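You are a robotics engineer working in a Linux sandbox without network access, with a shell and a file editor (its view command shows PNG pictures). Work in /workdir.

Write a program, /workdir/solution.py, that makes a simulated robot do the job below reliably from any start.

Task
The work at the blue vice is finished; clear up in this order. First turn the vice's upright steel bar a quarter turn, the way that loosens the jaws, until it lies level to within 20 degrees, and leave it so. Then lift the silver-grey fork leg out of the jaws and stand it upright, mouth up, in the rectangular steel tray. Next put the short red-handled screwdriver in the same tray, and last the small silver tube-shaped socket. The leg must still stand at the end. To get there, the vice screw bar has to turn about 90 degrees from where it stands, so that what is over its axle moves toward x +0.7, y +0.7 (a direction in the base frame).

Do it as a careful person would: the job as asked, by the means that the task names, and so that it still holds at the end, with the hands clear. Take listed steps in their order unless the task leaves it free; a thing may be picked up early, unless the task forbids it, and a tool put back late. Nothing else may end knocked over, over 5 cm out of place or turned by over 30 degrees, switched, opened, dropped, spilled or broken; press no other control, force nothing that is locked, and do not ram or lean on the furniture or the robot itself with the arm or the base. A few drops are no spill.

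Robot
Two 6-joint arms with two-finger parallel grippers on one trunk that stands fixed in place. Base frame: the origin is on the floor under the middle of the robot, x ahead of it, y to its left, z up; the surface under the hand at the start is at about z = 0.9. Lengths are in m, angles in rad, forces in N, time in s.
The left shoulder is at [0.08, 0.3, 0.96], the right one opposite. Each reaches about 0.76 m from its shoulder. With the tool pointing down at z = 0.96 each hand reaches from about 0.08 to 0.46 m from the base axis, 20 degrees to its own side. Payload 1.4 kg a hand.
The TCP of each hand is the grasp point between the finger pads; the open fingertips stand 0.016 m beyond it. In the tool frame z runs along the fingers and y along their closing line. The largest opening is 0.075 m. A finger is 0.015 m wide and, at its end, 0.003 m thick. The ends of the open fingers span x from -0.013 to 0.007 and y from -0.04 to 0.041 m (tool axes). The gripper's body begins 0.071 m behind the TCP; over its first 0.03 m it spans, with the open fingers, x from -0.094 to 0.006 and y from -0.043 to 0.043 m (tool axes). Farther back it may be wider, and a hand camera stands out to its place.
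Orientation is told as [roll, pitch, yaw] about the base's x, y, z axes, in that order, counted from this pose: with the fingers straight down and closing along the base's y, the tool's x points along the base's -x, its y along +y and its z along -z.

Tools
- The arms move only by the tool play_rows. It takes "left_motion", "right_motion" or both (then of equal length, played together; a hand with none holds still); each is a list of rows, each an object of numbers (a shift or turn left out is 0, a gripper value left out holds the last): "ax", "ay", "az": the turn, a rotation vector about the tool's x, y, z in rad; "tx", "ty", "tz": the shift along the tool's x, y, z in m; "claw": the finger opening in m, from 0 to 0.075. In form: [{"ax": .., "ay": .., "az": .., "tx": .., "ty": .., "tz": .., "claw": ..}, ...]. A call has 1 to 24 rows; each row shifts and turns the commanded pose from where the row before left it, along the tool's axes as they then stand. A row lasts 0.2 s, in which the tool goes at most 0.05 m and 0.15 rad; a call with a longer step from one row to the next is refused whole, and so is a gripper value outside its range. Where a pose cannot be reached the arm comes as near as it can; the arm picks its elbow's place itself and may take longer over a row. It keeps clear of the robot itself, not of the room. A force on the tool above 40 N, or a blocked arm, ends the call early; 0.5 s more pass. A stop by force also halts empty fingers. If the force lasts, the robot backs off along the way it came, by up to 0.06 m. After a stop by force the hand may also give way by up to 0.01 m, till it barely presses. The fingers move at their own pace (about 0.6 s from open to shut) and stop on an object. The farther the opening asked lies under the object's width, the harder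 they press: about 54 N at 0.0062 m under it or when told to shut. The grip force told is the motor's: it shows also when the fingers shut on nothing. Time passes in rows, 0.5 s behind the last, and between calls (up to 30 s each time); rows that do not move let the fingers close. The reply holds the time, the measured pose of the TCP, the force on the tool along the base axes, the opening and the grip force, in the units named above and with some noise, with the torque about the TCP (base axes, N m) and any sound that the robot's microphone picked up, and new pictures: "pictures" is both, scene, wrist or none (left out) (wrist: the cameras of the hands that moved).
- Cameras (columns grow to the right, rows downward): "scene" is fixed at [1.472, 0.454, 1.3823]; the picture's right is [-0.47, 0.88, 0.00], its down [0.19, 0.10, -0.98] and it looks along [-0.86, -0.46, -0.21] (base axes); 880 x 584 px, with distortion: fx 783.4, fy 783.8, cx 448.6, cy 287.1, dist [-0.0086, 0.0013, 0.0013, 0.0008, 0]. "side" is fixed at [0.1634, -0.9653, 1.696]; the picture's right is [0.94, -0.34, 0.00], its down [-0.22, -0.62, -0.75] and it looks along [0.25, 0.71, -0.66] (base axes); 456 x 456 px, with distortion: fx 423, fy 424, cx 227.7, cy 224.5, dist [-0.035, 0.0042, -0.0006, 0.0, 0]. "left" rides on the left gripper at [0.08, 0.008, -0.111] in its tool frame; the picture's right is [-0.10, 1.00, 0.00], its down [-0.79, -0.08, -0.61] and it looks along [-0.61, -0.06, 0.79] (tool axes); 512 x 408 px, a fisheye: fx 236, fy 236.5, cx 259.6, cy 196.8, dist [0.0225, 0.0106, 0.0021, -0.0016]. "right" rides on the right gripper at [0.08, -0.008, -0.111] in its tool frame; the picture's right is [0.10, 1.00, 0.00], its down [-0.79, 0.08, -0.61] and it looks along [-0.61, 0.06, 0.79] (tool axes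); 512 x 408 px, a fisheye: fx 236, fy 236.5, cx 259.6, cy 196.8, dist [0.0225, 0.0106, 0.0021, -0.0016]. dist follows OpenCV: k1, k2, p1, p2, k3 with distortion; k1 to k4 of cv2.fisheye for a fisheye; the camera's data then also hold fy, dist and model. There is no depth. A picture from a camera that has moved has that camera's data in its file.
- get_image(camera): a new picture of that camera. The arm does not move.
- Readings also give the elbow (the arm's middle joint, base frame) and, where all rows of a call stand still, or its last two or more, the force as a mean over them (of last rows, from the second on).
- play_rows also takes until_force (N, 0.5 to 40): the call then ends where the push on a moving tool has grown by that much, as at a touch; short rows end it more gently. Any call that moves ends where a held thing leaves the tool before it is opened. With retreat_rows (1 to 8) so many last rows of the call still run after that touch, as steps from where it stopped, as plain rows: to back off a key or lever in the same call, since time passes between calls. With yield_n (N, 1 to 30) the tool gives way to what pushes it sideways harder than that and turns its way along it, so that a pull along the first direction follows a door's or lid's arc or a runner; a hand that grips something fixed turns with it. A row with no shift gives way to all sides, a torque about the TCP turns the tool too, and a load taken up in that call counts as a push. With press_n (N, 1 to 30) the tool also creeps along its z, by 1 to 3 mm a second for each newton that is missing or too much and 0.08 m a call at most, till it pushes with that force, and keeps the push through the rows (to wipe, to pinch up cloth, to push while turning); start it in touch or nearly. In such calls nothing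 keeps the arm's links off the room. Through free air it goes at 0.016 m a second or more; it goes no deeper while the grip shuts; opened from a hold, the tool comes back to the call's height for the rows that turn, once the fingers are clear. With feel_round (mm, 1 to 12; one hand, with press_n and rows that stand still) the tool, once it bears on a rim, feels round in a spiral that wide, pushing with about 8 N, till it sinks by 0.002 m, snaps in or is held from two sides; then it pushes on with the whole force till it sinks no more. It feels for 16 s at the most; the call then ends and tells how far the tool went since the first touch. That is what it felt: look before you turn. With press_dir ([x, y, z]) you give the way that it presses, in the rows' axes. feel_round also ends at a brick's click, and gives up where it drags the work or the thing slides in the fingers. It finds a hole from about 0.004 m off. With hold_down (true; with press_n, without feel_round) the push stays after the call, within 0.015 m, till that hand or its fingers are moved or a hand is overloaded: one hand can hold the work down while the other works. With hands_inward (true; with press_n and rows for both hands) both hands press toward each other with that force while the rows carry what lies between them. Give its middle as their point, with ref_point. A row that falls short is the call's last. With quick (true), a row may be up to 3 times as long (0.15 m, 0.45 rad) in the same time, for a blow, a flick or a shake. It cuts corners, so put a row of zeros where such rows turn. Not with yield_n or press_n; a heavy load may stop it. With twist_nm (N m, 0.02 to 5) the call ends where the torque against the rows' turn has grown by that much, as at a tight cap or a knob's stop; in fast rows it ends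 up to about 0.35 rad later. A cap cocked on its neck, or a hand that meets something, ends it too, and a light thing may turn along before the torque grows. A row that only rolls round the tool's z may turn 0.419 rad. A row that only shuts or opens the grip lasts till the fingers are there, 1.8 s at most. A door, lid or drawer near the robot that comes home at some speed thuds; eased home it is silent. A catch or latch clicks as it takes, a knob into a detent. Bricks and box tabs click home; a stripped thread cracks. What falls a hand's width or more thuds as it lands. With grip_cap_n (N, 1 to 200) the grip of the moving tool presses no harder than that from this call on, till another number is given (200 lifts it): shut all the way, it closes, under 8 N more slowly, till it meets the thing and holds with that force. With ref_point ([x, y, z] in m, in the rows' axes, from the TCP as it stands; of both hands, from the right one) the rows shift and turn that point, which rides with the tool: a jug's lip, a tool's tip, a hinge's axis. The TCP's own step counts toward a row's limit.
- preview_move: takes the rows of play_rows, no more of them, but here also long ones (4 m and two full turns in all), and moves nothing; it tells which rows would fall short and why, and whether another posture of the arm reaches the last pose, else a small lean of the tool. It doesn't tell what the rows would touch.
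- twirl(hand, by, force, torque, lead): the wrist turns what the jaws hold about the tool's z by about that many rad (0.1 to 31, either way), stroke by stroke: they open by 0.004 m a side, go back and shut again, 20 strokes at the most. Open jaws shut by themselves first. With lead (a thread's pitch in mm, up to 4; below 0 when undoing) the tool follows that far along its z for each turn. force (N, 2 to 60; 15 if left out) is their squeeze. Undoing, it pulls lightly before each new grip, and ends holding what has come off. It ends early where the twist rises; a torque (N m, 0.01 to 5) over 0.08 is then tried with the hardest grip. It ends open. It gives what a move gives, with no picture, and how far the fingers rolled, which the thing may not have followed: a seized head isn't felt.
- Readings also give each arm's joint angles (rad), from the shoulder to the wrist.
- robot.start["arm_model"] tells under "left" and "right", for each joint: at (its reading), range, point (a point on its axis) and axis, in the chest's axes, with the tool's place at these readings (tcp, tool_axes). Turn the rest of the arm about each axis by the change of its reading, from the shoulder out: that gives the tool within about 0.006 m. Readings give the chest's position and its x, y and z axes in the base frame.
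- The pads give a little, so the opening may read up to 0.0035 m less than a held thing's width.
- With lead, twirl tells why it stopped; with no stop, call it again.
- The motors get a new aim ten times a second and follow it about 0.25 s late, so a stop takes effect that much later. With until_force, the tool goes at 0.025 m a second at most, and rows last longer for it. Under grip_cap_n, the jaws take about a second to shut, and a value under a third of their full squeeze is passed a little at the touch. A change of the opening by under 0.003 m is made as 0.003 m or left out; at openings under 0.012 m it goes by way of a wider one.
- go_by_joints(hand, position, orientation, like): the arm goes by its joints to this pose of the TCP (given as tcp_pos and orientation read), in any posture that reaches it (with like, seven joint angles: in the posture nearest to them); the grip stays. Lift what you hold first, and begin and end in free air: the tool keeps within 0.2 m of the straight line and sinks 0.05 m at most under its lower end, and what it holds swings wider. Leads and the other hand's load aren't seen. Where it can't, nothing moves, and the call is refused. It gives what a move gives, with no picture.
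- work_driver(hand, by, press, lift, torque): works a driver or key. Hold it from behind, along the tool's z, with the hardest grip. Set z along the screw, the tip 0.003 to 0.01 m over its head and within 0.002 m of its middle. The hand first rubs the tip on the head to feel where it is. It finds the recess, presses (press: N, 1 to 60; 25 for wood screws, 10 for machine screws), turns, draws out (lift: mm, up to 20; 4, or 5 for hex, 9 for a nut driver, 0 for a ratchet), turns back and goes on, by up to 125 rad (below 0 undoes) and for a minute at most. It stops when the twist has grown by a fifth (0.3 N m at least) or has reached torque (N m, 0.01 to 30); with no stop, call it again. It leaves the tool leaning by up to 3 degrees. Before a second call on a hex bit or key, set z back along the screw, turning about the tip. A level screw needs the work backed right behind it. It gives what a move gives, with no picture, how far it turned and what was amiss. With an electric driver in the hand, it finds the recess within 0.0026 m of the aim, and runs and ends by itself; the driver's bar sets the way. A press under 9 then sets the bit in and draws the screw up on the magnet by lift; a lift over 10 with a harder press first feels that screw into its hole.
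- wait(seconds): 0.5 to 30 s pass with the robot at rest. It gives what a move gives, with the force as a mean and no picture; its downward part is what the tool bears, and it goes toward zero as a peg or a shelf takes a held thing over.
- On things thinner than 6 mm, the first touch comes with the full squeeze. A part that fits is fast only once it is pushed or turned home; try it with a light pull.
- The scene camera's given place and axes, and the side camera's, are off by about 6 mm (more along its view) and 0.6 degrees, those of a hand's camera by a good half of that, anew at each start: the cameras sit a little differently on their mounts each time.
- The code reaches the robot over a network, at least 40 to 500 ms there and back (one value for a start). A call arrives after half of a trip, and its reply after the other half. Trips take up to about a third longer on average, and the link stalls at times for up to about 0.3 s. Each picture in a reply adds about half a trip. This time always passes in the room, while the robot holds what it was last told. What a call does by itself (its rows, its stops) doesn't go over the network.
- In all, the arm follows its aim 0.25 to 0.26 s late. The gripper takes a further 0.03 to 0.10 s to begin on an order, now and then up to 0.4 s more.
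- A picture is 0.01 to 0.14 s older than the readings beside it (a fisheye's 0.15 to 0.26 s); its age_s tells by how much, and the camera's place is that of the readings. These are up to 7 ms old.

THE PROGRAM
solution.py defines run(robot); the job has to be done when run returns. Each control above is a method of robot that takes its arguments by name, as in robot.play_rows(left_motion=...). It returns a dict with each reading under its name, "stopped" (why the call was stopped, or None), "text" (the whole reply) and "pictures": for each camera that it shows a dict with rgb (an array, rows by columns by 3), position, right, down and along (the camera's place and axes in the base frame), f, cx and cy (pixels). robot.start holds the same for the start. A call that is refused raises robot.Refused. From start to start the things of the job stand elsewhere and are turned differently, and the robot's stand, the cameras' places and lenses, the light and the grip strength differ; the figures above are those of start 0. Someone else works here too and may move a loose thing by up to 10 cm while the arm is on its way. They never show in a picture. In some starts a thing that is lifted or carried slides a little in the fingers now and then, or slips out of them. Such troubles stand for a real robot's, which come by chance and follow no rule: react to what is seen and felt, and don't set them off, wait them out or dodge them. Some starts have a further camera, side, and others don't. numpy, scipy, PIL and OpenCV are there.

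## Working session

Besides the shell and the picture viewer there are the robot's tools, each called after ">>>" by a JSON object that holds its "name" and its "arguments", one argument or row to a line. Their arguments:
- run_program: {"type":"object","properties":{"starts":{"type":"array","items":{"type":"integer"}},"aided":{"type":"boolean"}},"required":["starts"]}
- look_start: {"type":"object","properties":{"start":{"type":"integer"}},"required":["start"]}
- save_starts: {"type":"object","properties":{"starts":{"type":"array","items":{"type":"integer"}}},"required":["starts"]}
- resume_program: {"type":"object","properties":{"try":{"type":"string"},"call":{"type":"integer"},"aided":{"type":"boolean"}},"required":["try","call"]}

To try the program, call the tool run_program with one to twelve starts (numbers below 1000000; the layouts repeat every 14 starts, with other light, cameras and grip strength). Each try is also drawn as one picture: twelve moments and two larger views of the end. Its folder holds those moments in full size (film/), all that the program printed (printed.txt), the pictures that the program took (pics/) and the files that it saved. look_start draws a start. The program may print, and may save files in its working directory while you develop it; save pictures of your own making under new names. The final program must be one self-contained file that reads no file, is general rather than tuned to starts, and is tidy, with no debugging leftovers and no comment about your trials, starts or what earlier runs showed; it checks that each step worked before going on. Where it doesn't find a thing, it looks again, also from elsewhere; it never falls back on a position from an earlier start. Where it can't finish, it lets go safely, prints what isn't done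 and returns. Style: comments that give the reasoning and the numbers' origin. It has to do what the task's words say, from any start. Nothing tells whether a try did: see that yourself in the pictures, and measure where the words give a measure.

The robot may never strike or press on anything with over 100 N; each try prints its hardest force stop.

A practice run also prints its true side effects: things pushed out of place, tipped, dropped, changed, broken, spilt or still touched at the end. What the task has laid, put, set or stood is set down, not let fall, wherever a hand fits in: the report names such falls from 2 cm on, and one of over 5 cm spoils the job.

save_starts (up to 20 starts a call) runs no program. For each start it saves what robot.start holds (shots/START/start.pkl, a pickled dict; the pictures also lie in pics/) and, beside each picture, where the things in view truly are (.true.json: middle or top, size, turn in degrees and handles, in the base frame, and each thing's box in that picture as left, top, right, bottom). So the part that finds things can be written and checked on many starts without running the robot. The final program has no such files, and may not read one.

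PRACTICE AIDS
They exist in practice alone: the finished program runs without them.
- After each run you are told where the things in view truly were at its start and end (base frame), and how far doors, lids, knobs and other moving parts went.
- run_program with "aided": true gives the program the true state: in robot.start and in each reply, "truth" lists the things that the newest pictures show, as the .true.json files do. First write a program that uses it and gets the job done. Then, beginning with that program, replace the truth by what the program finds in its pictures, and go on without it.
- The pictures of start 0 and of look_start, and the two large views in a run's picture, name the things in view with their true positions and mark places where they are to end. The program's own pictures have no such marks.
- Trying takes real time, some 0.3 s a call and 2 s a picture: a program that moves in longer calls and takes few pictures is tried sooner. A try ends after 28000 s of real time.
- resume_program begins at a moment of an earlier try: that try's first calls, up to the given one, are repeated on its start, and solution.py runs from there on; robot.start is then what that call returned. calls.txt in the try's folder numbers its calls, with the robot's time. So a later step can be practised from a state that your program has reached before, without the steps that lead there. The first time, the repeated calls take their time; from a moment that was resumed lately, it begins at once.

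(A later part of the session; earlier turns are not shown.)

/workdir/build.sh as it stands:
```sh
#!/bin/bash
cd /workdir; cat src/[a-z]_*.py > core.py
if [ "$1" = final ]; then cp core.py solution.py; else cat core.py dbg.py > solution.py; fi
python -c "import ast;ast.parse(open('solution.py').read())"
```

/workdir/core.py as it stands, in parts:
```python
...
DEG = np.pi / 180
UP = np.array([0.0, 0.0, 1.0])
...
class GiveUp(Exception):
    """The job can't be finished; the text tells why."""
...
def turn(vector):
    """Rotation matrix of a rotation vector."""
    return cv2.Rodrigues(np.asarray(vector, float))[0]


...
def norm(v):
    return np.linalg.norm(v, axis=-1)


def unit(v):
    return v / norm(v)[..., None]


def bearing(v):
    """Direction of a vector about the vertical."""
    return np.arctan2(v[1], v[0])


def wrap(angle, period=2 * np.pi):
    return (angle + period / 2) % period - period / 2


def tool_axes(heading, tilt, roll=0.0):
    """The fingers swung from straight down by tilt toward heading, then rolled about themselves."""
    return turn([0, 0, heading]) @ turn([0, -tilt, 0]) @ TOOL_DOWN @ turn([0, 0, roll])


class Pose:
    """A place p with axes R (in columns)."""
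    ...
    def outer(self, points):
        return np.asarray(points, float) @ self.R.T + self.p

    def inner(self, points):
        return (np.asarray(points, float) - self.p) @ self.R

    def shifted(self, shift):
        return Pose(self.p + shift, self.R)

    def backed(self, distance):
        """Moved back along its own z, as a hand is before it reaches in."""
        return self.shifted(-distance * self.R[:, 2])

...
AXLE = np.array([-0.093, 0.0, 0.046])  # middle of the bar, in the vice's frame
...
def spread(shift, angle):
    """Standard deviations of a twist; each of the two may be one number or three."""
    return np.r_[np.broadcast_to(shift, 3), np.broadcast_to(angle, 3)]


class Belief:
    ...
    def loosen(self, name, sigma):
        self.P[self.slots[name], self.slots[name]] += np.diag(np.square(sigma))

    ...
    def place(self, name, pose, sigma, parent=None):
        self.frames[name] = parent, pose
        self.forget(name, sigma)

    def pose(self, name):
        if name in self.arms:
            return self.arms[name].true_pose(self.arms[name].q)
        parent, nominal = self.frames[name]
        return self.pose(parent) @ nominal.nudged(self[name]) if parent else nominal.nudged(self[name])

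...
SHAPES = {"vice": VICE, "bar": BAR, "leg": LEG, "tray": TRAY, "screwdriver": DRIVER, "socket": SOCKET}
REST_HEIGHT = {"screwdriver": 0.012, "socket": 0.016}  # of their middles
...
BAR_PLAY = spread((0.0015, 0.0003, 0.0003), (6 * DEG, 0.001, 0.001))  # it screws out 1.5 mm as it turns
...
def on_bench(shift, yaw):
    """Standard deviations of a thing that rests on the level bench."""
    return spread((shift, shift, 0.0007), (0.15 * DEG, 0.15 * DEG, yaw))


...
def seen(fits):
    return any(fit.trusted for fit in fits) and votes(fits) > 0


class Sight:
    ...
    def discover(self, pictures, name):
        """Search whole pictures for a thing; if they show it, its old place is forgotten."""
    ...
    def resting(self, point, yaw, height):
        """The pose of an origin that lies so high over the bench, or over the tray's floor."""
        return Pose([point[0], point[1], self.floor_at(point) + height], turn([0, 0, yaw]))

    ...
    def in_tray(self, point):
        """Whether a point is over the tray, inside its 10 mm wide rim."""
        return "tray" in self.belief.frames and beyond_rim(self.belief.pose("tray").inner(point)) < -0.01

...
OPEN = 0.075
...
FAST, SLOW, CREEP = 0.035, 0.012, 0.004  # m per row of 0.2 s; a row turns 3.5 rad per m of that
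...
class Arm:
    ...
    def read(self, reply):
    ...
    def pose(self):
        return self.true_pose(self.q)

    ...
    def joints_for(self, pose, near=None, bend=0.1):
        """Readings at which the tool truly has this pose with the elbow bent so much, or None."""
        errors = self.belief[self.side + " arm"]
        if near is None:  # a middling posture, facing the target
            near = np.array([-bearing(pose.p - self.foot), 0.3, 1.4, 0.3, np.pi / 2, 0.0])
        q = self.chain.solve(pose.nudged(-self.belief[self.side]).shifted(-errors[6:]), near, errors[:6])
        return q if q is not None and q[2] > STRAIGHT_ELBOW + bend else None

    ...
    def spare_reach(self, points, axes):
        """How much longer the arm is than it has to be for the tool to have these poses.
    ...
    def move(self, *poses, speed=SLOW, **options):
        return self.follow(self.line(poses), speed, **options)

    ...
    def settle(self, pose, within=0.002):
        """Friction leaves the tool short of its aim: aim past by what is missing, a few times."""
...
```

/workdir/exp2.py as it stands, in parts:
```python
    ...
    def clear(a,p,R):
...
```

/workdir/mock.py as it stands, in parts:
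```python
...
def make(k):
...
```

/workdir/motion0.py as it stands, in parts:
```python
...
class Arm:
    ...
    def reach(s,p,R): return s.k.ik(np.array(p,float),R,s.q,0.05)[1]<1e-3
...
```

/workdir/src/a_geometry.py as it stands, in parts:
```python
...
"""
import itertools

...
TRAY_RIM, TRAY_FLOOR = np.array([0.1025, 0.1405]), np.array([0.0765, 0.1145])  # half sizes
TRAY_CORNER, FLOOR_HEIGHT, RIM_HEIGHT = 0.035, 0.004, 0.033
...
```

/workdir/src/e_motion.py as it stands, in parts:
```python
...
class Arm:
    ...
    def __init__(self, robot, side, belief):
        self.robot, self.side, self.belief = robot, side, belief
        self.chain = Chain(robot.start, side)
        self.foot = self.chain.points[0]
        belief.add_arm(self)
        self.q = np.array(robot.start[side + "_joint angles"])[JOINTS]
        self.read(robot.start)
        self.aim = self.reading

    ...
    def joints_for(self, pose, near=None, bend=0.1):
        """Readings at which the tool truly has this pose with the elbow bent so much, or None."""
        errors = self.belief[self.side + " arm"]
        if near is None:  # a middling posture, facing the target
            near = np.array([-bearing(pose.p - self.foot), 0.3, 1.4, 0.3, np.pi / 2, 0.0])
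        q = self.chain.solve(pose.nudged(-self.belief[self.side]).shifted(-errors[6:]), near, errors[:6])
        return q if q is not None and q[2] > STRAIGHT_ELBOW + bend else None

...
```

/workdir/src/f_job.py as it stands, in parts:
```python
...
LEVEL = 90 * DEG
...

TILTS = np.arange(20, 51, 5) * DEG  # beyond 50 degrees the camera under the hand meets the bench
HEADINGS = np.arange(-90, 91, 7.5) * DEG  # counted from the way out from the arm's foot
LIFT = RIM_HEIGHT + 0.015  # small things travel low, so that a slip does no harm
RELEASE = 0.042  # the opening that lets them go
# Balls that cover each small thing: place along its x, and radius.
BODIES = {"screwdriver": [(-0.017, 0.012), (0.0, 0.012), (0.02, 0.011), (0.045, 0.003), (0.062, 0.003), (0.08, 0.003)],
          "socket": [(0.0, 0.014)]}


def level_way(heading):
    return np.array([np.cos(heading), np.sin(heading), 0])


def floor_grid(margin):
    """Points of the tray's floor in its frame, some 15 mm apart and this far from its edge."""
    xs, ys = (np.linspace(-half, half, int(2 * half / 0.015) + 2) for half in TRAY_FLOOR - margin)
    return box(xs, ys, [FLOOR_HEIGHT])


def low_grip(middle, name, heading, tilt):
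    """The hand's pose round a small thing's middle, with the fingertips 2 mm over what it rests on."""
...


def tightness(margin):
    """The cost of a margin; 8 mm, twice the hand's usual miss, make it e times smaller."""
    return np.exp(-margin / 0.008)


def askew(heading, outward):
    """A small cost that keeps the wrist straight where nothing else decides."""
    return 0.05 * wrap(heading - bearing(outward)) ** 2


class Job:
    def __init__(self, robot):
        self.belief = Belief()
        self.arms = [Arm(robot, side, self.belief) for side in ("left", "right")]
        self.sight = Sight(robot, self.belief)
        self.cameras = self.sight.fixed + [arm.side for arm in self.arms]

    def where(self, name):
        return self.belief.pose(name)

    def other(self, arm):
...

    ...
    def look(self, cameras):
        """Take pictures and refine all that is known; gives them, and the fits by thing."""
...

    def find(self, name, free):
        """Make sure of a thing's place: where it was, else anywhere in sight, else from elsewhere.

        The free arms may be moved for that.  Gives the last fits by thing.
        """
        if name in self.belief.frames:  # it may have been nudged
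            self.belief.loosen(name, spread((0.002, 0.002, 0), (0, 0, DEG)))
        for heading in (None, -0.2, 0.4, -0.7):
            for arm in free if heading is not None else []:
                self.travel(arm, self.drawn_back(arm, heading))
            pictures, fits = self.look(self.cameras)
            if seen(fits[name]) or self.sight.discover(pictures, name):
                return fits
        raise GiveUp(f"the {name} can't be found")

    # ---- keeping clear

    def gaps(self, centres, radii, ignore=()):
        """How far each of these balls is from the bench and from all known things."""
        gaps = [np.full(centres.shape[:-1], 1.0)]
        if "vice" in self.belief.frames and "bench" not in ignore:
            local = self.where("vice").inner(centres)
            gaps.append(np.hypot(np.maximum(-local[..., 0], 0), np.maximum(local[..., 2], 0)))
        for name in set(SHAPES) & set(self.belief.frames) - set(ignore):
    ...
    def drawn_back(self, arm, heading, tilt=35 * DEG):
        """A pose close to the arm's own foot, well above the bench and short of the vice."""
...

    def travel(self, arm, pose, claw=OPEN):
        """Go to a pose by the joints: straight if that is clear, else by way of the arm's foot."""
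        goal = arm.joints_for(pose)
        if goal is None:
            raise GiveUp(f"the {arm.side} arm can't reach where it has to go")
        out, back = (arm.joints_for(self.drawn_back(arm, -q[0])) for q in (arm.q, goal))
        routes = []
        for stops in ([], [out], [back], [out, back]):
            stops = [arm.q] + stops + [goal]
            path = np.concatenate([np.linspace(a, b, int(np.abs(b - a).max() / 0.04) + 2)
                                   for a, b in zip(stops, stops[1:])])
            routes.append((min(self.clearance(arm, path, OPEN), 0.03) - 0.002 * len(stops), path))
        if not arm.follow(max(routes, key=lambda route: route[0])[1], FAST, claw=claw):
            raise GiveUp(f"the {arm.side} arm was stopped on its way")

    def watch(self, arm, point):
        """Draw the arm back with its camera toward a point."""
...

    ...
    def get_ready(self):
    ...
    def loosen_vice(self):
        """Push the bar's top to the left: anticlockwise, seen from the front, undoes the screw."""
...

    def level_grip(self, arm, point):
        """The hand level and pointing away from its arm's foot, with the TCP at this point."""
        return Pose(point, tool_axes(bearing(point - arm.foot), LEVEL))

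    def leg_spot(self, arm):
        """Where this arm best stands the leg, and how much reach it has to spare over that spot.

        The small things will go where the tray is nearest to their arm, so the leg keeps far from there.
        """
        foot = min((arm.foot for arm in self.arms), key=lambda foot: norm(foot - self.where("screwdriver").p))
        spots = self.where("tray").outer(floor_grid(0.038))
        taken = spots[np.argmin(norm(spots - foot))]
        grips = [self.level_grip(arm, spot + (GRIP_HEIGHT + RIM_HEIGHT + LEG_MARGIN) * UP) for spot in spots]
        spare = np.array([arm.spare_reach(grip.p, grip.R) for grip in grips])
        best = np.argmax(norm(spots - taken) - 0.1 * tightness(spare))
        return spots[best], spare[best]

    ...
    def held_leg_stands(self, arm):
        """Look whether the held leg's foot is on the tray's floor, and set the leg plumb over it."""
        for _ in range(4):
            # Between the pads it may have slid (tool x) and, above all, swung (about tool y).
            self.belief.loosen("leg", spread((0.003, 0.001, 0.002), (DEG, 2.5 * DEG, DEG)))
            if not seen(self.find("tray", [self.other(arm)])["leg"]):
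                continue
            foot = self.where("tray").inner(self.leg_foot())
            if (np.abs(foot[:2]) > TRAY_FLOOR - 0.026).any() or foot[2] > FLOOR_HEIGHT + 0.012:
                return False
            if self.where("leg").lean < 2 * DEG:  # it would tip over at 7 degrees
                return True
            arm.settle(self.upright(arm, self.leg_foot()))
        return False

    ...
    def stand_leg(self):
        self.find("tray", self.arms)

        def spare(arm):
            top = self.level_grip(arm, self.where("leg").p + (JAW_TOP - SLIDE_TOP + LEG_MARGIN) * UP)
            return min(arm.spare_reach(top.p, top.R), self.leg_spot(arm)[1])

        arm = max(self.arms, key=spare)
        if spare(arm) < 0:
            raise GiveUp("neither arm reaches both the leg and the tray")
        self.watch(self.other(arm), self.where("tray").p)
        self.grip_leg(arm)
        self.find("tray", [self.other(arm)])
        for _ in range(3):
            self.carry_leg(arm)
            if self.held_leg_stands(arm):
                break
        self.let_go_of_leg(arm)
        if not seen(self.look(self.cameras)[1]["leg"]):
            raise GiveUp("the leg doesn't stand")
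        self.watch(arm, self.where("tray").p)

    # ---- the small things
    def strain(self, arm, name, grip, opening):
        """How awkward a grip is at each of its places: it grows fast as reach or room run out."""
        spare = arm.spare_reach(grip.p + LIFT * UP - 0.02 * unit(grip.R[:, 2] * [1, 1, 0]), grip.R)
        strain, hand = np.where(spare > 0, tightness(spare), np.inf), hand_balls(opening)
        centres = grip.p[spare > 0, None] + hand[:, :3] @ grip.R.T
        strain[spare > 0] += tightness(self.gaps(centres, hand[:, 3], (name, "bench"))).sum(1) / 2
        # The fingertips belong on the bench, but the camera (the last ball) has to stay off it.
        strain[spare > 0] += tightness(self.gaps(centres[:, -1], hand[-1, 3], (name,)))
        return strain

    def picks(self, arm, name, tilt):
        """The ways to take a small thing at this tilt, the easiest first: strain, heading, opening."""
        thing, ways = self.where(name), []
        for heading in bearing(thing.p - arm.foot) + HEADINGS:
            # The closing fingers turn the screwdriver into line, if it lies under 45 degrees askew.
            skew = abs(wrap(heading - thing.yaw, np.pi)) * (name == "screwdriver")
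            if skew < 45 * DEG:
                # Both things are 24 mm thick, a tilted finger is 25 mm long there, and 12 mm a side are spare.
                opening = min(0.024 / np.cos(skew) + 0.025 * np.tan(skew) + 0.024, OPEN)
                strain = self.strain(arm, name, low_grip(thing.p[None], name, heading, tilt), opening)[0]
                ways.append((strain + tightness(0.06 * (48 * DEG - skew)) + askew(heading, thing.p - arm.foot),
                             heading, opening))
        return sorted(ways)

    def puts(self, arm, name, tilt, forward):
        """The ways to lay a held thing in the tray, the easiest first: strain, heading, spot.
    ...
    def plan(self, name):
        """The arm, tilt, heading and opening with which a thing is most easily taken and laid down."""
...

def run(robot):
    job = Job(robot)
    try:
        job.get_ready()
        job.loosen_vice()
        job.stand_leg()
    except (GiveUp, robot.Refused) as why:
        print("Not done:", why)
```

View /workdir/tmp/plans.png

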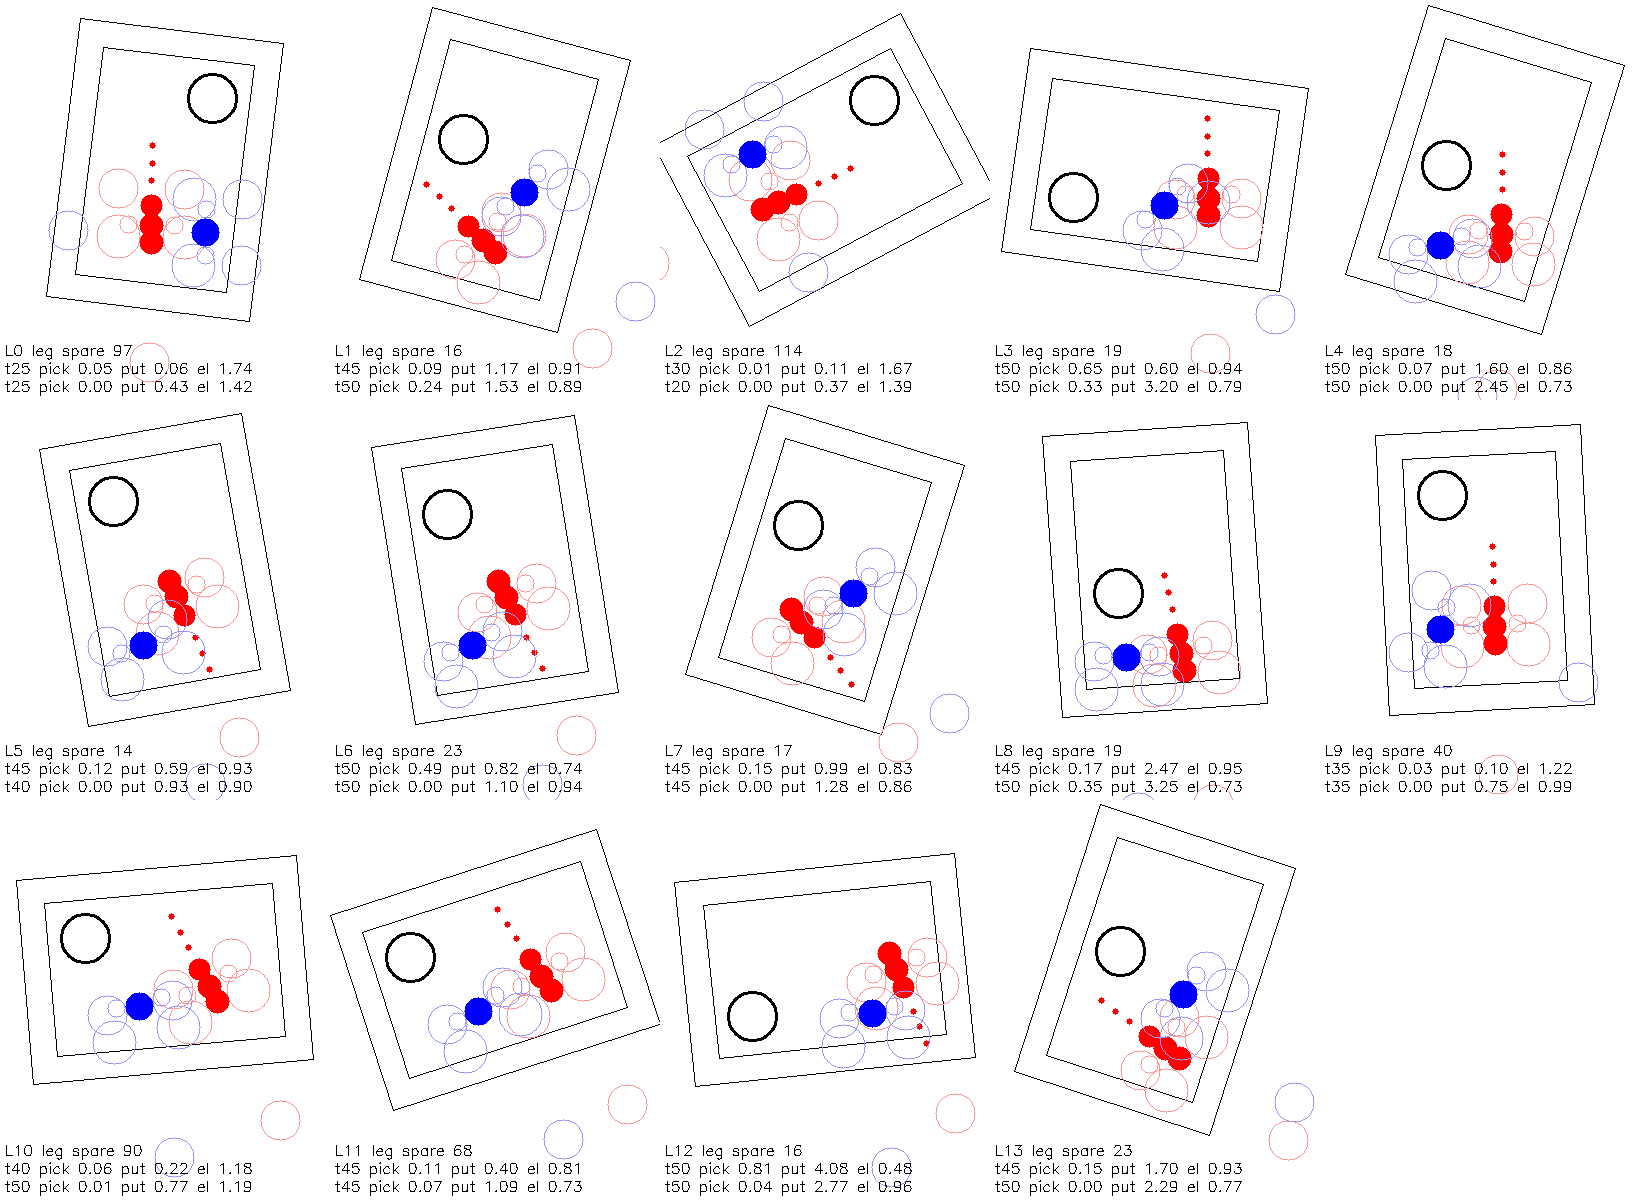

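```bash
cd /workdir && python - <<'E'
s=open('src/f_job.py').read()
a=s.index("    def level_grip(self"); b=s.index("    def leg_spot(self")
s=s[:a]+'''    def leg_grip(self, arm, point, back=0.0):
        """The hand pointing away from its arm's foot, so far short of this point.

        It points 12 degrees upward, more in line with the arm than level, which adds 18 mm of reach.
        """
        heading = bearing(point - arm.foot)
        return Pose(point - back * level_way(heading), tool_axes(heading, 102 * DEG))

'''+s[b:]
s=s.replace("level_grip","leg_grip")
s=s.replace('self.leg_grip(arm, self.where("leg").p + high * UP).backed(back)','self.leg_grip(arm, self.where("leg").p + high * UP, back)')
s=s.replace('''        clear = self.leg_grip(arm, standing.p + 0.015 * UP)
        arm.move(clear, clear.backed(0.09), speed=CREEP)''','''        arm.move(*[self.leg_grip(arm, standing.p + 0.015 * UP, back) for back in (0.005, 0.09)], speed=CREEP)''')
a=s.index("\n\ndef run(robot):")
s=s[:a]+'''
    def take(self, name):
        """Look, reach in and grip; gives the arm, tilt and the thing's way round, or None to try anew."""
        arm, tilt, heading, opening = self.plan(name)
        planned = self.where(name)

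        def grip(back):
            return low_grip(self.where(name).p, name, heading, tilt).backed(back)

        self.watch(self.other(arm), self.where("tray").p)
        self.travel(arm, grip(0.11))
        for back in (0.11, 0.05):  # the nearer look is made with the tips just over the things' tops
            arm.move(grip(back))
            arm.settle(grip(back))
            if not self.in_sight(name) or moved(planned, self.where(name)):
                arm.move(arm.pose.backed(0.11 - back))
                return None
        arm.move(grip(0.02), claw=opening)
        arm.settle(grip(0.02))
        arm.move(grip(0), speed=CREEP)
        arm.settle(grip(0), within=0.003)
        arm.grip(0)
        if not holds(arm):
            self.let_go(arm, opening)
            return None
        forward = np.sign(np.cos(heading - self.where(name).yaw))
        del self.belief.frames[name]
        return arm, tilt, forward

    def put(self, name, arm, tilt, forward):
        """Carry a small thing low over the bench and lay it in the tray, unless it slips on the way."""
        def lifted(pose):
            return pose.shifted(LIFT * UP - 0.02 * unit(pose.R[:, 2] * [1, 1, 0]))

        arm.move(lifted(arm.pose))
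        for _ in range(4):
            tray = self.where("tray")
            _, heading, spot = self.puts(arm, name, tilt, forward)[0]
            over = lifted(low_grip(spot, name, heading, tilt))
            if holds(arm):
                arm.move(over)
            if not holds(arm):
                return
            spot = tray.inner(spot)
            self.find("tray", [self.other(arm)])
            if not moved(tray, self.where("tray")):
                break
        grip = low_grip(self.where("tray").outer(spot), name, heading, tilt)
        arm.settle(lifted(grip))
        arm.move(grip, speed=CREEP)
        arm.settle(grip, within=0.003)
        self.belief.place(name, self.sight.resting(self.where("tray").outer(spot), heading + np.pi * (forward < 0),
                                                   REST_HEIGHT[name]), on_bench(0.005, 8 * DEG))

    def let_go(self, arm, opening):
        """Open just enough and draw the fingers out along themselves."""
        arm.grip(opening)
        arm.move(arm.pose.backed(0.03), speed=CREEP)
        arm.move(arm.pose.backed(0.08))
        arm.grip(OPEN)

    def stow(self, name):
        for _ in range(8):
            self.find(name, self.arms)
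            if self.sight.in_tray(self.where(name).p):
                return
            self.find("tray", self.arms)
            held = self.take(name)
            if held:
                self.put(name, *held)
                self.let_go(held[0], RELEASE)
        raise GiveUp(f"the {name} doesn't get into the tray")


def run(robot):
    job = Job(robot)
    try:
        job.get_ready()
        job.loosen_vice()
        job.stand_leg()
        job.stow("screwdriver")
        job.stow("socket")
        for arm in job.arms:
            job.watch(arm, job.where("tray").p)
        job.look(job.cameras)
    except (GiveUp, robot.Refused) as why:
        print("Not done:", why)
'''
a=s.index("    def find(self"); b=s.index("    # ---- keeping clear")
s=s[:a]+'''    def in_sight(self, name):
        """Whether new pictures show a loose thing, where it was or anywhere else."""
        if name in self.belief.frames:  # it may have been nudged
            self.belief.loosen(name, spread((0.002, 0.002, 0), (0, 0, DEG)))
        pictures, fits = self.look(self.cameras)
        return seen(fits[name]) or self.sight.discover(pictures, name)

    def find(self, name, free):
        """Make sure of a thing's place, if need be by looking from elsewhere with the free arms."""
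        for heading in (None, -0.2, 0.4, -0.7):
            for arm in free if heading is not None else []:
                self.travel(arm, self.drawn_back(arm, heading))
            if self.in_sight(name):
                return
        raise GiveUp(f"the {name} can't be found")

'''+s[b:]
s=s.replace('''            if not seen(self.find("tray", [self.other(arm)])["leg"]):
                continue
''','''            if not seen(self.look(self.cameras)[1]["leg"]):
                continue
            self.find("tray", [self.other(arm)])
''')
s=s.replace('''

def tightness(margin):''','''

def holds(arm):
    """Whether the shut fingers have a small thing between them; both are 18 to 24 mm thick."""
    return 0.012 < arm.opening < 0.036


def moved(before, now):
    """Whether a thing lies so differently that the plan for it has to be made anew."""
    return norm(now.p - before.p) > 0.012 or abs(wrap(now.yaw - before.yaw, np.pi)) > 12 * DEG


def tightness(margin):''')
open('src/f_job.py','w').write(s)
E
./build.sh; python t13.py; cat > t14.py <<'E'
# whole job on the kinematic mock, with random displacements
exec(open('mock.py').read())
rng=np.random.default_rng(int(sys.argv[1])); amp=float(sys.argv[2])
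class Fit: trusted=True; share=1; visible=100
for k in list(range(14))*int(sys.argv[3]):
    rb,job=make(k); b=job.belief; note=''
    if amp:
        n=rng.choice(['screwdriver','socket','tray'])
        for _ in range(100):
            a=rng.uniform(0,7); p=job.where(n).shifted(rng.uniform(.3,1)*amp*level_way(a)); v=job.where('vice').inner(p.p)
            p=Pose(p.p,turn([0,0,rng.uniform(-.4,.4)*(n!='socket')])@p.R)
            pts=p.outer(floor_grid(-.026) if n=='tray' else [[0,0,0],[.07*(n=='screwdriver'),0,0]])
            if job.where('vice').inner(pts)[:,0].min()>.02 and job.gaps(pts,.02,(n,'bench')).min()>0 and (n=='tray' or not job.sight.in_tray(p.p)): break
        b.place(n,p,on_bench(.001,.01)); note='%s->%s'%(n,p.p[:2])
    job.look=lambda c:([],{n:[Fit] for n in SHAPES})
    def disc(p,n):
        if n=='bar': b.place('bar',Pose(AXLE,turn([-LEVEL,0,0])),BAR_PLAY,'vice')
        return True
    job.sight.discover=disc
    try:
        step='ready'; job.get_ready(); b.place('bar',Pose(AXLE),BAR_PLAY,'vice')
        step='bar'; job.loosen_vice()
        step='leg'; rb.width=.039; job.stand_leg(); rb.width=.023
        for step in('screwdriver','socket'): job.stow(step)
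        print(k,'ok',rb.n,rb.slow) if not amp else None
    except GiveUp as e:
        import traceback; print(k,note,step,e,[f.lineno for f in traceback.extract_tb(e.__traceback__)][1:])
E
time python t14.py 0 0 1
```

```text
0  socket the right arm can't reach where it has to go [1393, 1381, 906, 891]
1 ok 51 19
2  socket the right arm can't reach where it has to go [1390, 1333, 1073]
3 ok 51 17
4 ok 51 19
5 ok 52 18
6 ok 52 18
7 ok 52 19
8 ok 51 18
9 ok 52 18
10 ok 51 17
11 ok 52 18
12 ok 52 18
13 ok 52 19Traceback (most recent call last):
  File "/workdir/t13.py", line 12, in <module>
    arm=max(job.arms,key=spare); spot,sp=job.leg_spot(arm); cv2.circle(im,px(spot),24,(0,0,0),2); txt=['L%d leg spare %.0f'%(k,sp*1e3)]
  File "/workdir/t13.py", line 10, in spare
    top = job.level_grip(arm, job.where("leg").p + (JAW_TOP - SLIDE_TOP + LEG_MARGIN) * UP)
          ^^^^^^^^^^^^^^
AttributeError: 'Job' object has no attribute 'level_grip'. Did you mean: 'leg_grip'?

real	0m27.970s
user	0m27.916s
sys	0m0.252s
```

```bash
cd /workdir && sed -i 's/level_grip/leg_grip/' t11.py t13.py && cat > t15.py <<'E'
exec(open('mock.py').read())
rb,job=make(2); arm=job.arms[1]; p=job.where('socket').p; print(p,norm((p-arm.foot)[:2]),arm.chain.points,arm.chain.low,arm.chain.high)
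for t in (20,30,40,50):
    for back in (0,.11):
        g=low_grip(p,'socket',bearing(p-arm.foot),t*DEG).backed(back); print(t,back,arm.joints_for(g),arm.spare_reach(g.p,g.R).round(3))
E
python t15.py
```

```text
[ 0.163 -0.694  0.916] 0.4071692768370423 [[ 0.06  -0.3    0.919]
 [ 0.076 -0.312  0.96 ]
 [ 0.081 -0.316  1.224]
 [ 0.281 -0.462  1.275]
 [ 0.313 -0.485  1.201]
 [ 0.281 -0.462  1.165]] [-2.583 -1.536  0.035 -1.536  0.035 -2.059] [3.019 2.059 3.054 1.536 3.107 2.059]
20 0 None 0.115
20 0.11 None 0.082
30 0 None 0.156
30 0.11 None 0.136
40 0 None 0.199
40 0.11 None 0.193
50 0 None 0.242
50 0.11 None 0.253
```

```bash
cd /workdir && python - <<'E'
s=open('src/e_motion.py').read()
s=s.replace("        self.foot = self.chain.points[0]\n","        self.foot = self.chain.points[0]\n        self.sense = np.sign(self.chain.axes[0, 2])  # the arms' first joints turn opposite ways\n")
s=s.replace("np.array([-bearing(pose.p - self.foot),","np.array([self.sense * bearing(pose.p - self.foot),")
open('src/e_motion.py','w').write(s)
s=open('src/f_job.py').read()
s=s.replace("self.drawn_back(arm, -q[0])","self.drawn_back(arm, arm.sense * q[0])")
s=s.replace('''        def lifted(pose):
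            return pose.shifted(LIFT * UP - 0.02 * unit(pose.R[:, 2] * [1, 1, 0]))

''','')
s=s.replace('''

def holds(arm):''','''

def lifted(grip):
    """The pose in which a small thing is carried; drawn back a little, since reach ends with height."""
    return grip.shifted(LIFT * UP - 0.02 * unit(grip.R[:, 2] * [1, 1, 0]))


def holds(arm):''')
s=s.replace("arm.spare_reach(grip.p + LIFT * UP - 0.02 * unit(grip.R[:, 2] * [1, 1, 0]), grip.R)","np.minimum(arm.spare_reach(grip.p, grip.R), arm.spare_reach(lifted(grip).p, grip.R))")
open('src/f_job.py','w').write(s)
E
./build.sh; python t15.py; python t14.py 0 0 1 | tr '\n' ';'; (python t14.py 1 0.1 6 > tmp/a.txt & python t14.py 2 0.1 6 > tmp/b.txt; wait); cat tmp/a.txt tmp/b.txt
```

```text
[ 0.163 -0.694  0.916] 0.4071692768370423 [[ 0.06  -0.3    0.919]
 [ 0.076 -0.312  0.96 ]
 [ 0.081 -0.316  1.224]
 [ 0.281 -0.462  1.275]
 [ 0.313 -0.485  1.201]
 [ 0.281 -0.462  1.165]] [-2.583 -1.536  0.035 -1.536  0.035 -2.059] [3.019 2.059 3.054 1.536 3.107 2.059]
20 0 [-1.315  0.366  1.63   0.796  1.571 -0.   ] 0.115
20 0.11 [-1.315  0.216  1.413  1.164  1.571 -0.   ] 0.082
30 0 [-1.315  0.222  1.863  0.533  1.571 -0.   ] 0.156
30 0.11 [-1.315 -0.02   1.749  0.889  1.571 -0.   ] 0.136
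40 0 [-1.315  0.104  2.079  0.261  1.571 -0.   ] 0.199
40 0.11 [-1.315 -0.232  2.049  0.625  1.571 -0.   ] 0.193
50 0 [-1.315  0.017  2.282 -0.03   1.571 -0.   ] 0.242
50 0.11 [-1.315 -0.422  2.33   0.361  1.571 -0.   ] 0.253
0  socket the right arm can't reach where it has to go [1396, 1384, 907, 892];1 ok 51 19;2 ok 51 20;3 ok 51 17;4 ok 51 19;5 ok 52 18;6 ok 52 18;7 ok 52 19;8 ok 51 18;9 ok 52 18;10 ok 51 17;11 ok 52 18;12 ok 51 18;13 ok 52 19;0 socket->[ 0.347 -0.519] socket the right arm can't reach where it has to go [1396, 1384, 907, 892]
4 screwdriver->[ 0.547 -0.29 ] screwdriver the right arm can't reach where it has to go [1393, 1339, 1079]
12 tray->[ 0.78  -0.001] leg neither arm reaches both the leg and the tray [1260]
0 screwdriver->[ 0.362 -0.57 ] socket the right arm can't reach where it has to go [1396, 1384, 907, 892]
2 tray->[ 0.527 -0.451] socket the right arm can't reach where it has to go [1396, 1384, 907, 892]
0 socket->[ 0.35 -0.52] socket the right arm can't reach where it has to go [1396, 1384, 907, 892]
12 tray->[ 0.737 -0.011] screwdriver no arm reaches both the screwdriver and the tray [1393, 1332, 1327]
0 socket->[ 0.251 -0.529] socket the right arm can't reach where it has to go [1396, 1384, 907, 892]
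12 tray->[ 0.784 -0.032] leg neither arm reaches both the leg and the tray [1260]
0 socket->[ 0.313 -0.491] socket the right arm can't reach where it has to go [1396, 1384, 907, 892]
3 tray->[ 0.775 -0.055] leg neither arm reaches both the leg and the tray [1260]
7 screwdriver->[ 0.732 -0.217] screwdriver no arm reaches both the screwdriver and the tray [1393, 1332, 1327]
8 screwdriver->[ 0.739 -0.216] screwdriver no arm reaches both the screwdriver and the tray [1393, 1332, 1327]
11 tray->[ 0.572 -0.015] screwdriver the right arm can't reach where it has to go [1393, 1339, 1079]
12 tray->[0.752 0.004] screwdriver no arm reaches both the screwdriver and the tray [1393, 1332, 1327]
0 screwdriver->[ 0.361 -0.57 ] socket the right arm can't reach where it has to go [1396, 1384, 907, 892]
12 tray->[0.778 0.006] leg neither arm reaches both the leg and the tray [1260]
0 tray->[ 0.539 -0.445] screwdriver the right arm can't reach where it has to go [1393, 1339, 1079]
0 screwdriver->[ 0.389 -0.556] socket the right arm can't reach where it has to go [1396, 1384, 907, 892]
4 socket->[ 0.541 -0.269] screwdriver the right arm can't reach where it has to go [1393, 1339, 1079]
0 socket->[ 0.356 -0.608] screwdriver the right arm can't reach where it has to go [1393, 1339, 1079]
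8 screwdriver->[ 0.782 -0.263] screwdriver no arm reaches both the screwdriver and the tray [1393, 1332, 1327]
12 screwdriver->[ 0.707 -0.283] screwdriver no arm reaches both the screwdriver and the tray [1393, 1332, 1327]
0 socket->[ 0.345 -0.512] socket the right arm can't reach where it has to go [1396, 1384, 907, 892]
8 screwdriver->[ 0.73  -0.242] screwdriver no arm reaches both the screwdriver and the tray [1393, 1332, 1327]
12 screwdriver->[ 0.74  -0.285] screwdriver no arm reaches both the screwdriver and the tray [1393, 1332, 1327]
0 socket->[ 0.368 -0.531] socket the right arm can't reach where it has to go [1396, 1384, 907, 892]
0 socket->[ 0.396 -0.498] socket the right arm can't reach where it has to go [1393, 1339, 1079]
8 socket->[ 0.766 -0.447] socket no arm reaches both the socket and the tray [1393, 1332, 1327]
```

```bash
cd /workdir && python - <<'E'
s=open('src/f_job.py').read()
a=s.index("    def picks(self"); b=s.index("    def take(self")
s=s[:a]+'''    def easiest(self, arm, ways):
        """The way of least strain whose grip the joints allow, also lifted and backed off."""
        for way in sorted(ways, key=lambda way: way.strain):
            if np.isfinite(way.strain) and all(arm.joints_for(pose) is not None for pose in
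                                               (way.grip, lifted(way.grip), way.grip.backed(0.11))):
                return way
        return None

    def way_to_take(self, arm, name, tilt):
        thing, ways = self.where(name), []
        for offset in HEADINGS:
            heading = bearing(thing.p - arm.foot) + offset
            # The closing fingers turn the screwdriver into line, if it lies under 45 degrees askew.
            skew = abs(wrap(heading - thing.yaw, np.pi)) * (name == "screwdriver")
            if skew < 45 * DEG:
                # Both things are 24 mm thick, a tilted finger is 25 mm long there, and 12 mm a side are spare.
                opening = min(0.024 / np.cos(skew) + 0.025 * np.tan(skew) + 0.024, OPEN)
                strain = (self.strain(arm, name, low_grip(thing.p[None], name, heading, tilt), opening)[0]
                          + tightness(0.06 * (48 * DEG - skew)) + WRIST_STRAIN * offset ** 2)
                ways.append(Way(strain, low_grip(thing.p, name, heading, tilt), thing.p, heading, opening))
        return self.easiest(arm, ways)

    def way_to_put(self, arm, name, tilt, forward):
        """forward is 1 if the thing's x points away from the hand, else -1."""
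        tray, ways = self.where("tray"), []
        spots = tray.outer(floor_grid(0.015) + REST_HEIGHT[name] * UP)
        along, radii = np.transpose(BODIES[name])
        for offset in HEADINGS:
            heading = bearing(tray.p - arm.foot) + offset
            body = spots[:, None] + forward * along[:, None] * level_way(heading)
            room = np.minimum(self.gaps(body, radii, (name, "bench", "tray")),
                              (TRAY_FLOOR + 0.004 - np.abs(tray.inner(body)[..., :2])).min(-1) - radii)
            strain = (self.strain(arm, name, low_grip(spots, name, heading, tilt), RELEASE)
                      + tightness(room.min(1)) + WRIST_STRAIN * offset ** 2)
            spot = spots[strain.argmin()]
            ways.append(Way(strain.min(), low_grip(spot, name, heading, tilt), spot, heading, RELEASE))
        return self.easiest(arm, ways)

    def plan(self, name):
        """The arm and tilt with which a thing is most easily both taken and laid down, and how to take it."""
        plans = []
        for arm, tilt in itertools.product(self.arms, TILTS):
            take = self.way_to_take(arm, name, tilt)
            put = take and self.way_to_put(arm, name, tilt, np.sign(np.cos(take.heading - self.where(name).yaw)))
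            if put:
                plans.append((take.strain + put.strain, arm, tilt, take))
        if not plans:
            raise GiveUp(f"no arm reaches both the {name} and the tray")
        return min(plans, key=lambda plan: plan[0])[1:]

'''+s[b:]
s=s.replace('''        arm, tilt, heading, opening = self.plan(name)
        planned = self.where(name)
''','''        arm, tilt, (*_, heading, opening) = self.plan(name)
        planned = self.where(name)
''')
s=s.replace('''            _, heading, spot = self.puts(arm, name, tilt, forward)[0]
            over = lifted(low_grip(spot, name, heading, tilt))
            if holds(arm):
                arm.move(over)
''','''            way = self.way_to_put(arm, name, tilt, forward)
            if way is None:
                raise GiveUp("the tray is out of reach")
            _, grip, spot, heading, _ = way
            if holds(arm):
                arm.move(lifted(grip))
''')
a=s.index("def askew("); b=s.index("class Job:")
s=s[:a]+s[b:]
s=s.replace('''RELEASE = 0.042''','''WRIST_STRAIN = 0.1  # per square rad of that; it keeps the wrist straight where nothing else decides
RELEASE = 0.042''').replace('''LIFT = RIM_HEIGHT + 0.015  # small things travel low, so that a slip does no harm
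WRIST_STRAIN = 0.1  # per square rad of that; it keeps the wrist straight where nothing else decides
''','''WRIST_STRAIN = 0.1  # per square rad of that; it keeps the wrist straight where nothing else decides
LIFT = RIM_HEIGHT + 0.015  # small things travel low, so that a slip does no harm
''')
s=s.replace('''          "socket": [(0.0, 0.014)]}
''','''          "socket": [(0.0, 0.014)]}
Way = collections.namedtuple("Way", "strain grip middle heading opening")
''')
s=s.replace("TILTS = np.arange(20, 51, 5)","TILTS = np.arange(25, 51, 5)")
open('src/f_job.py','w').write(s)
s=open('src/a_geometry.py').read()
s=s.replace("import itertools","import collections\nimport itertools")
open('src/a_geometry.py','w').write(s)
E
./build.sh; python t14.py 0 0 1 | tr '\n' ';'; (python t14.py 1 0.1 6 > tmp/a.txt & python t14.py 2 0.1 6 > tmp/b.txt; wait); cat tmp/a.txt tmp/b.txt | grep -v "no arm\|neither"
```

```text
0 ok 49 19;1 ok 51 19;2 ok 51 20;3 ok 51 17;4 ok 51 19;5 ok 52 18;6 ok 52 18;7 ok 52 19;8 ok 51 18;9 ok 52 18;10 ok 51 17;11 ok 52 18;12 ok 51 18;13 ok 52 19;
```

>>> {"name": "run_program", "arguments": {
  "starts": [12,0],
  "aided": true
}}

```text
start 12: the program ran to its end; ended at 312 s after 187 calls; force stops 0; side effects: none; picture: runs/012_start12/film.png
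truly, at the start (base frame, m): vice screw bar middle [0.439, 0.27, 0.946], turned to 2250.0 degrees (shut 0.0, open 200.0); fork leg middle [0.531, 0.27, 1.124], turned 0.0 degrees; small steel tray top [0.701, -0.038, 0.904], turned 6.0 degrees; red screwdriver middle [0.667, -0.275, 0.912], turned 107.0 degrees; small steel tray middle [0.701, -0.038, 0.916], turned 6.0 degrees; 16 mm socket middle [0.649, -0.403, 0.916], turned 110.0 degrees; vice jaw middle [0.514, 0.27, 0.97], slid to 0.0375 (shut 0.0, open 0.08); new oil seal middle [0.22, 0.63, 0.755], turned 0.0 degrees; oil bottle cap middle [0.51, 0.68, 0.935], turned -20.0 degrees; fork oil bottle middle [0.51, 0.68, 0.845], turned -20.0 degrees
truly, at the end (base frame, m): vice screw bar middle [0.438, 0.27, 0.946], turned to 2336.6 degrees (shut 0.0, open 200.0); fork leg middle [0.651, 0.038, 1.066], turned -22.0 degrees; small steel tray top [0.698, -0.041, 0.904], turned 4.0 degrees; red screwdriver middle [0.669, -0.127, 0.915], turned -143.0 degrees; small steel tray middle [0.698, -0.041, 0.916], turned 4.0 degrees; 16 mm socket middle [0.652, -0.083, 0.92], turned 123.0 degrees; vice jaw middle [0.513, 0.27, 0.97], slid to 0.0389 (shut 0.0, open 0.08)
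truly, parts that move: vice screw bar turns from 0 (shut) to 200 (open) degrees: 2250 at the start, 2250 to 2336.6 on the way, 2336.6 at the end; vice jaw slides from 0 (shut) to 80 (open) mm: 37.5 at the start, 37.5 to 38.9 on the way, 38.9 at the end; left workbench drawer slides from 0 (shut) to 415 (open) mm: 0 at the start, 0 to 0 on the way, 0 at the end; spare battery release key turns from 0 (shut) to 12 (open) degrees: -0 at the start, -0 to -0 on the way, -0 at the end; right workbench drawer slides from 0 (shut) to 415 (open) mm: 0 at the start, 0 to 0 on the way, 0 at the end

start 0: the program ran to its end; ended at 317 s after 172 calls; force stops 0; side effects: none; picture: runs/012_start0/film.png
truly, at the start (base frame, m): vice screw bar middle [0.502, -0.049, 0.946], turned to 2250.0 degrees (shut 0.0, open 200.0); fork leg middle [0.566, -0.114, 1.124], turned -45.0 degrees; small steel tray top [0.518, -0.366, 0.904], turned 83.0 degrees; red screwdriver middle [0.394, -0.617, 0.912], turned -89.0 degrees; small steel tray middle [0.518, -0.366, 0.916], turned 83.0 degrees; 16 mm socket middle [0.31, -0.533, 0.916], turned -96.0 degrees; spare battery middle [0.495, -0.707, 0.97], turned -135.0 degrees; spare battery release key middle [0.457, -0.745, 0.959], turned to -0.0 degrees (shut 0.0, open 12.0); battery charger middle [0.495, -0.707, 0.926], turned -135.0 degrees; left workbench drawer middle [0.512, -0.471, 0.778], slid to 0.0 (shut 0.0, open 0.415); new oil seal middle [0.566, 0.396, 0.755], turned -45.0 degrees; new oil seal middle [0.601, 0.361, 0.755], turned -45.0 degrees; dust seal middle [0.608, 0.438, 0.756], turned -45.0 degrees
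truly, at the end (base frame, m): vice screw bar middle [0.501, -0.048, 0.946], turned to 2332.5 degrees (shut 0.0, open 200.0); fork leg middle [0.59, -0.41, 1.066], turned -77.0 degrees; small steel tray top [0.518, -0.366, 0.904], turned 83.0 degrees; red screwdriver middle [0.488, -0.352, 0.915], turned 0.0 degrees; small steel tray middle [0.518, -0.366, 0.916], turned 83.0 degrees; 16 mm socket middle [0.457, -0.403, 0.92], turned -136.0 degrees; vice jaw middle [0.553, -0.101, 0.97], slid to 0.0389 (shut 0.0, open 0.08); left workbench drawer middle [0.512, -0.471, 0.778], slid to 0.0 (shut 0.0, open 0.415)
truly, parts that move: vice screw bar turns from 0 (shut) to 200 (open) degrees: 2250 at the start, 2250 to 2332.5 on the way, 2332.5 at the end; spare battery release key turns from 0 (shut) to 12 (open) degrees: -0 at the start, -0 to -0 on the way, -0 at the end; left workbench drawer slides from 0 (shut) to 415 (open) mm: 0 at the start, 0 to 0 on the way, 0 at the end; vice jaw slides from 0 (shut) to 80 (open) mm: 37.5 at the start, 37.5 to 38.9 on the way, 38.9 at the end
```

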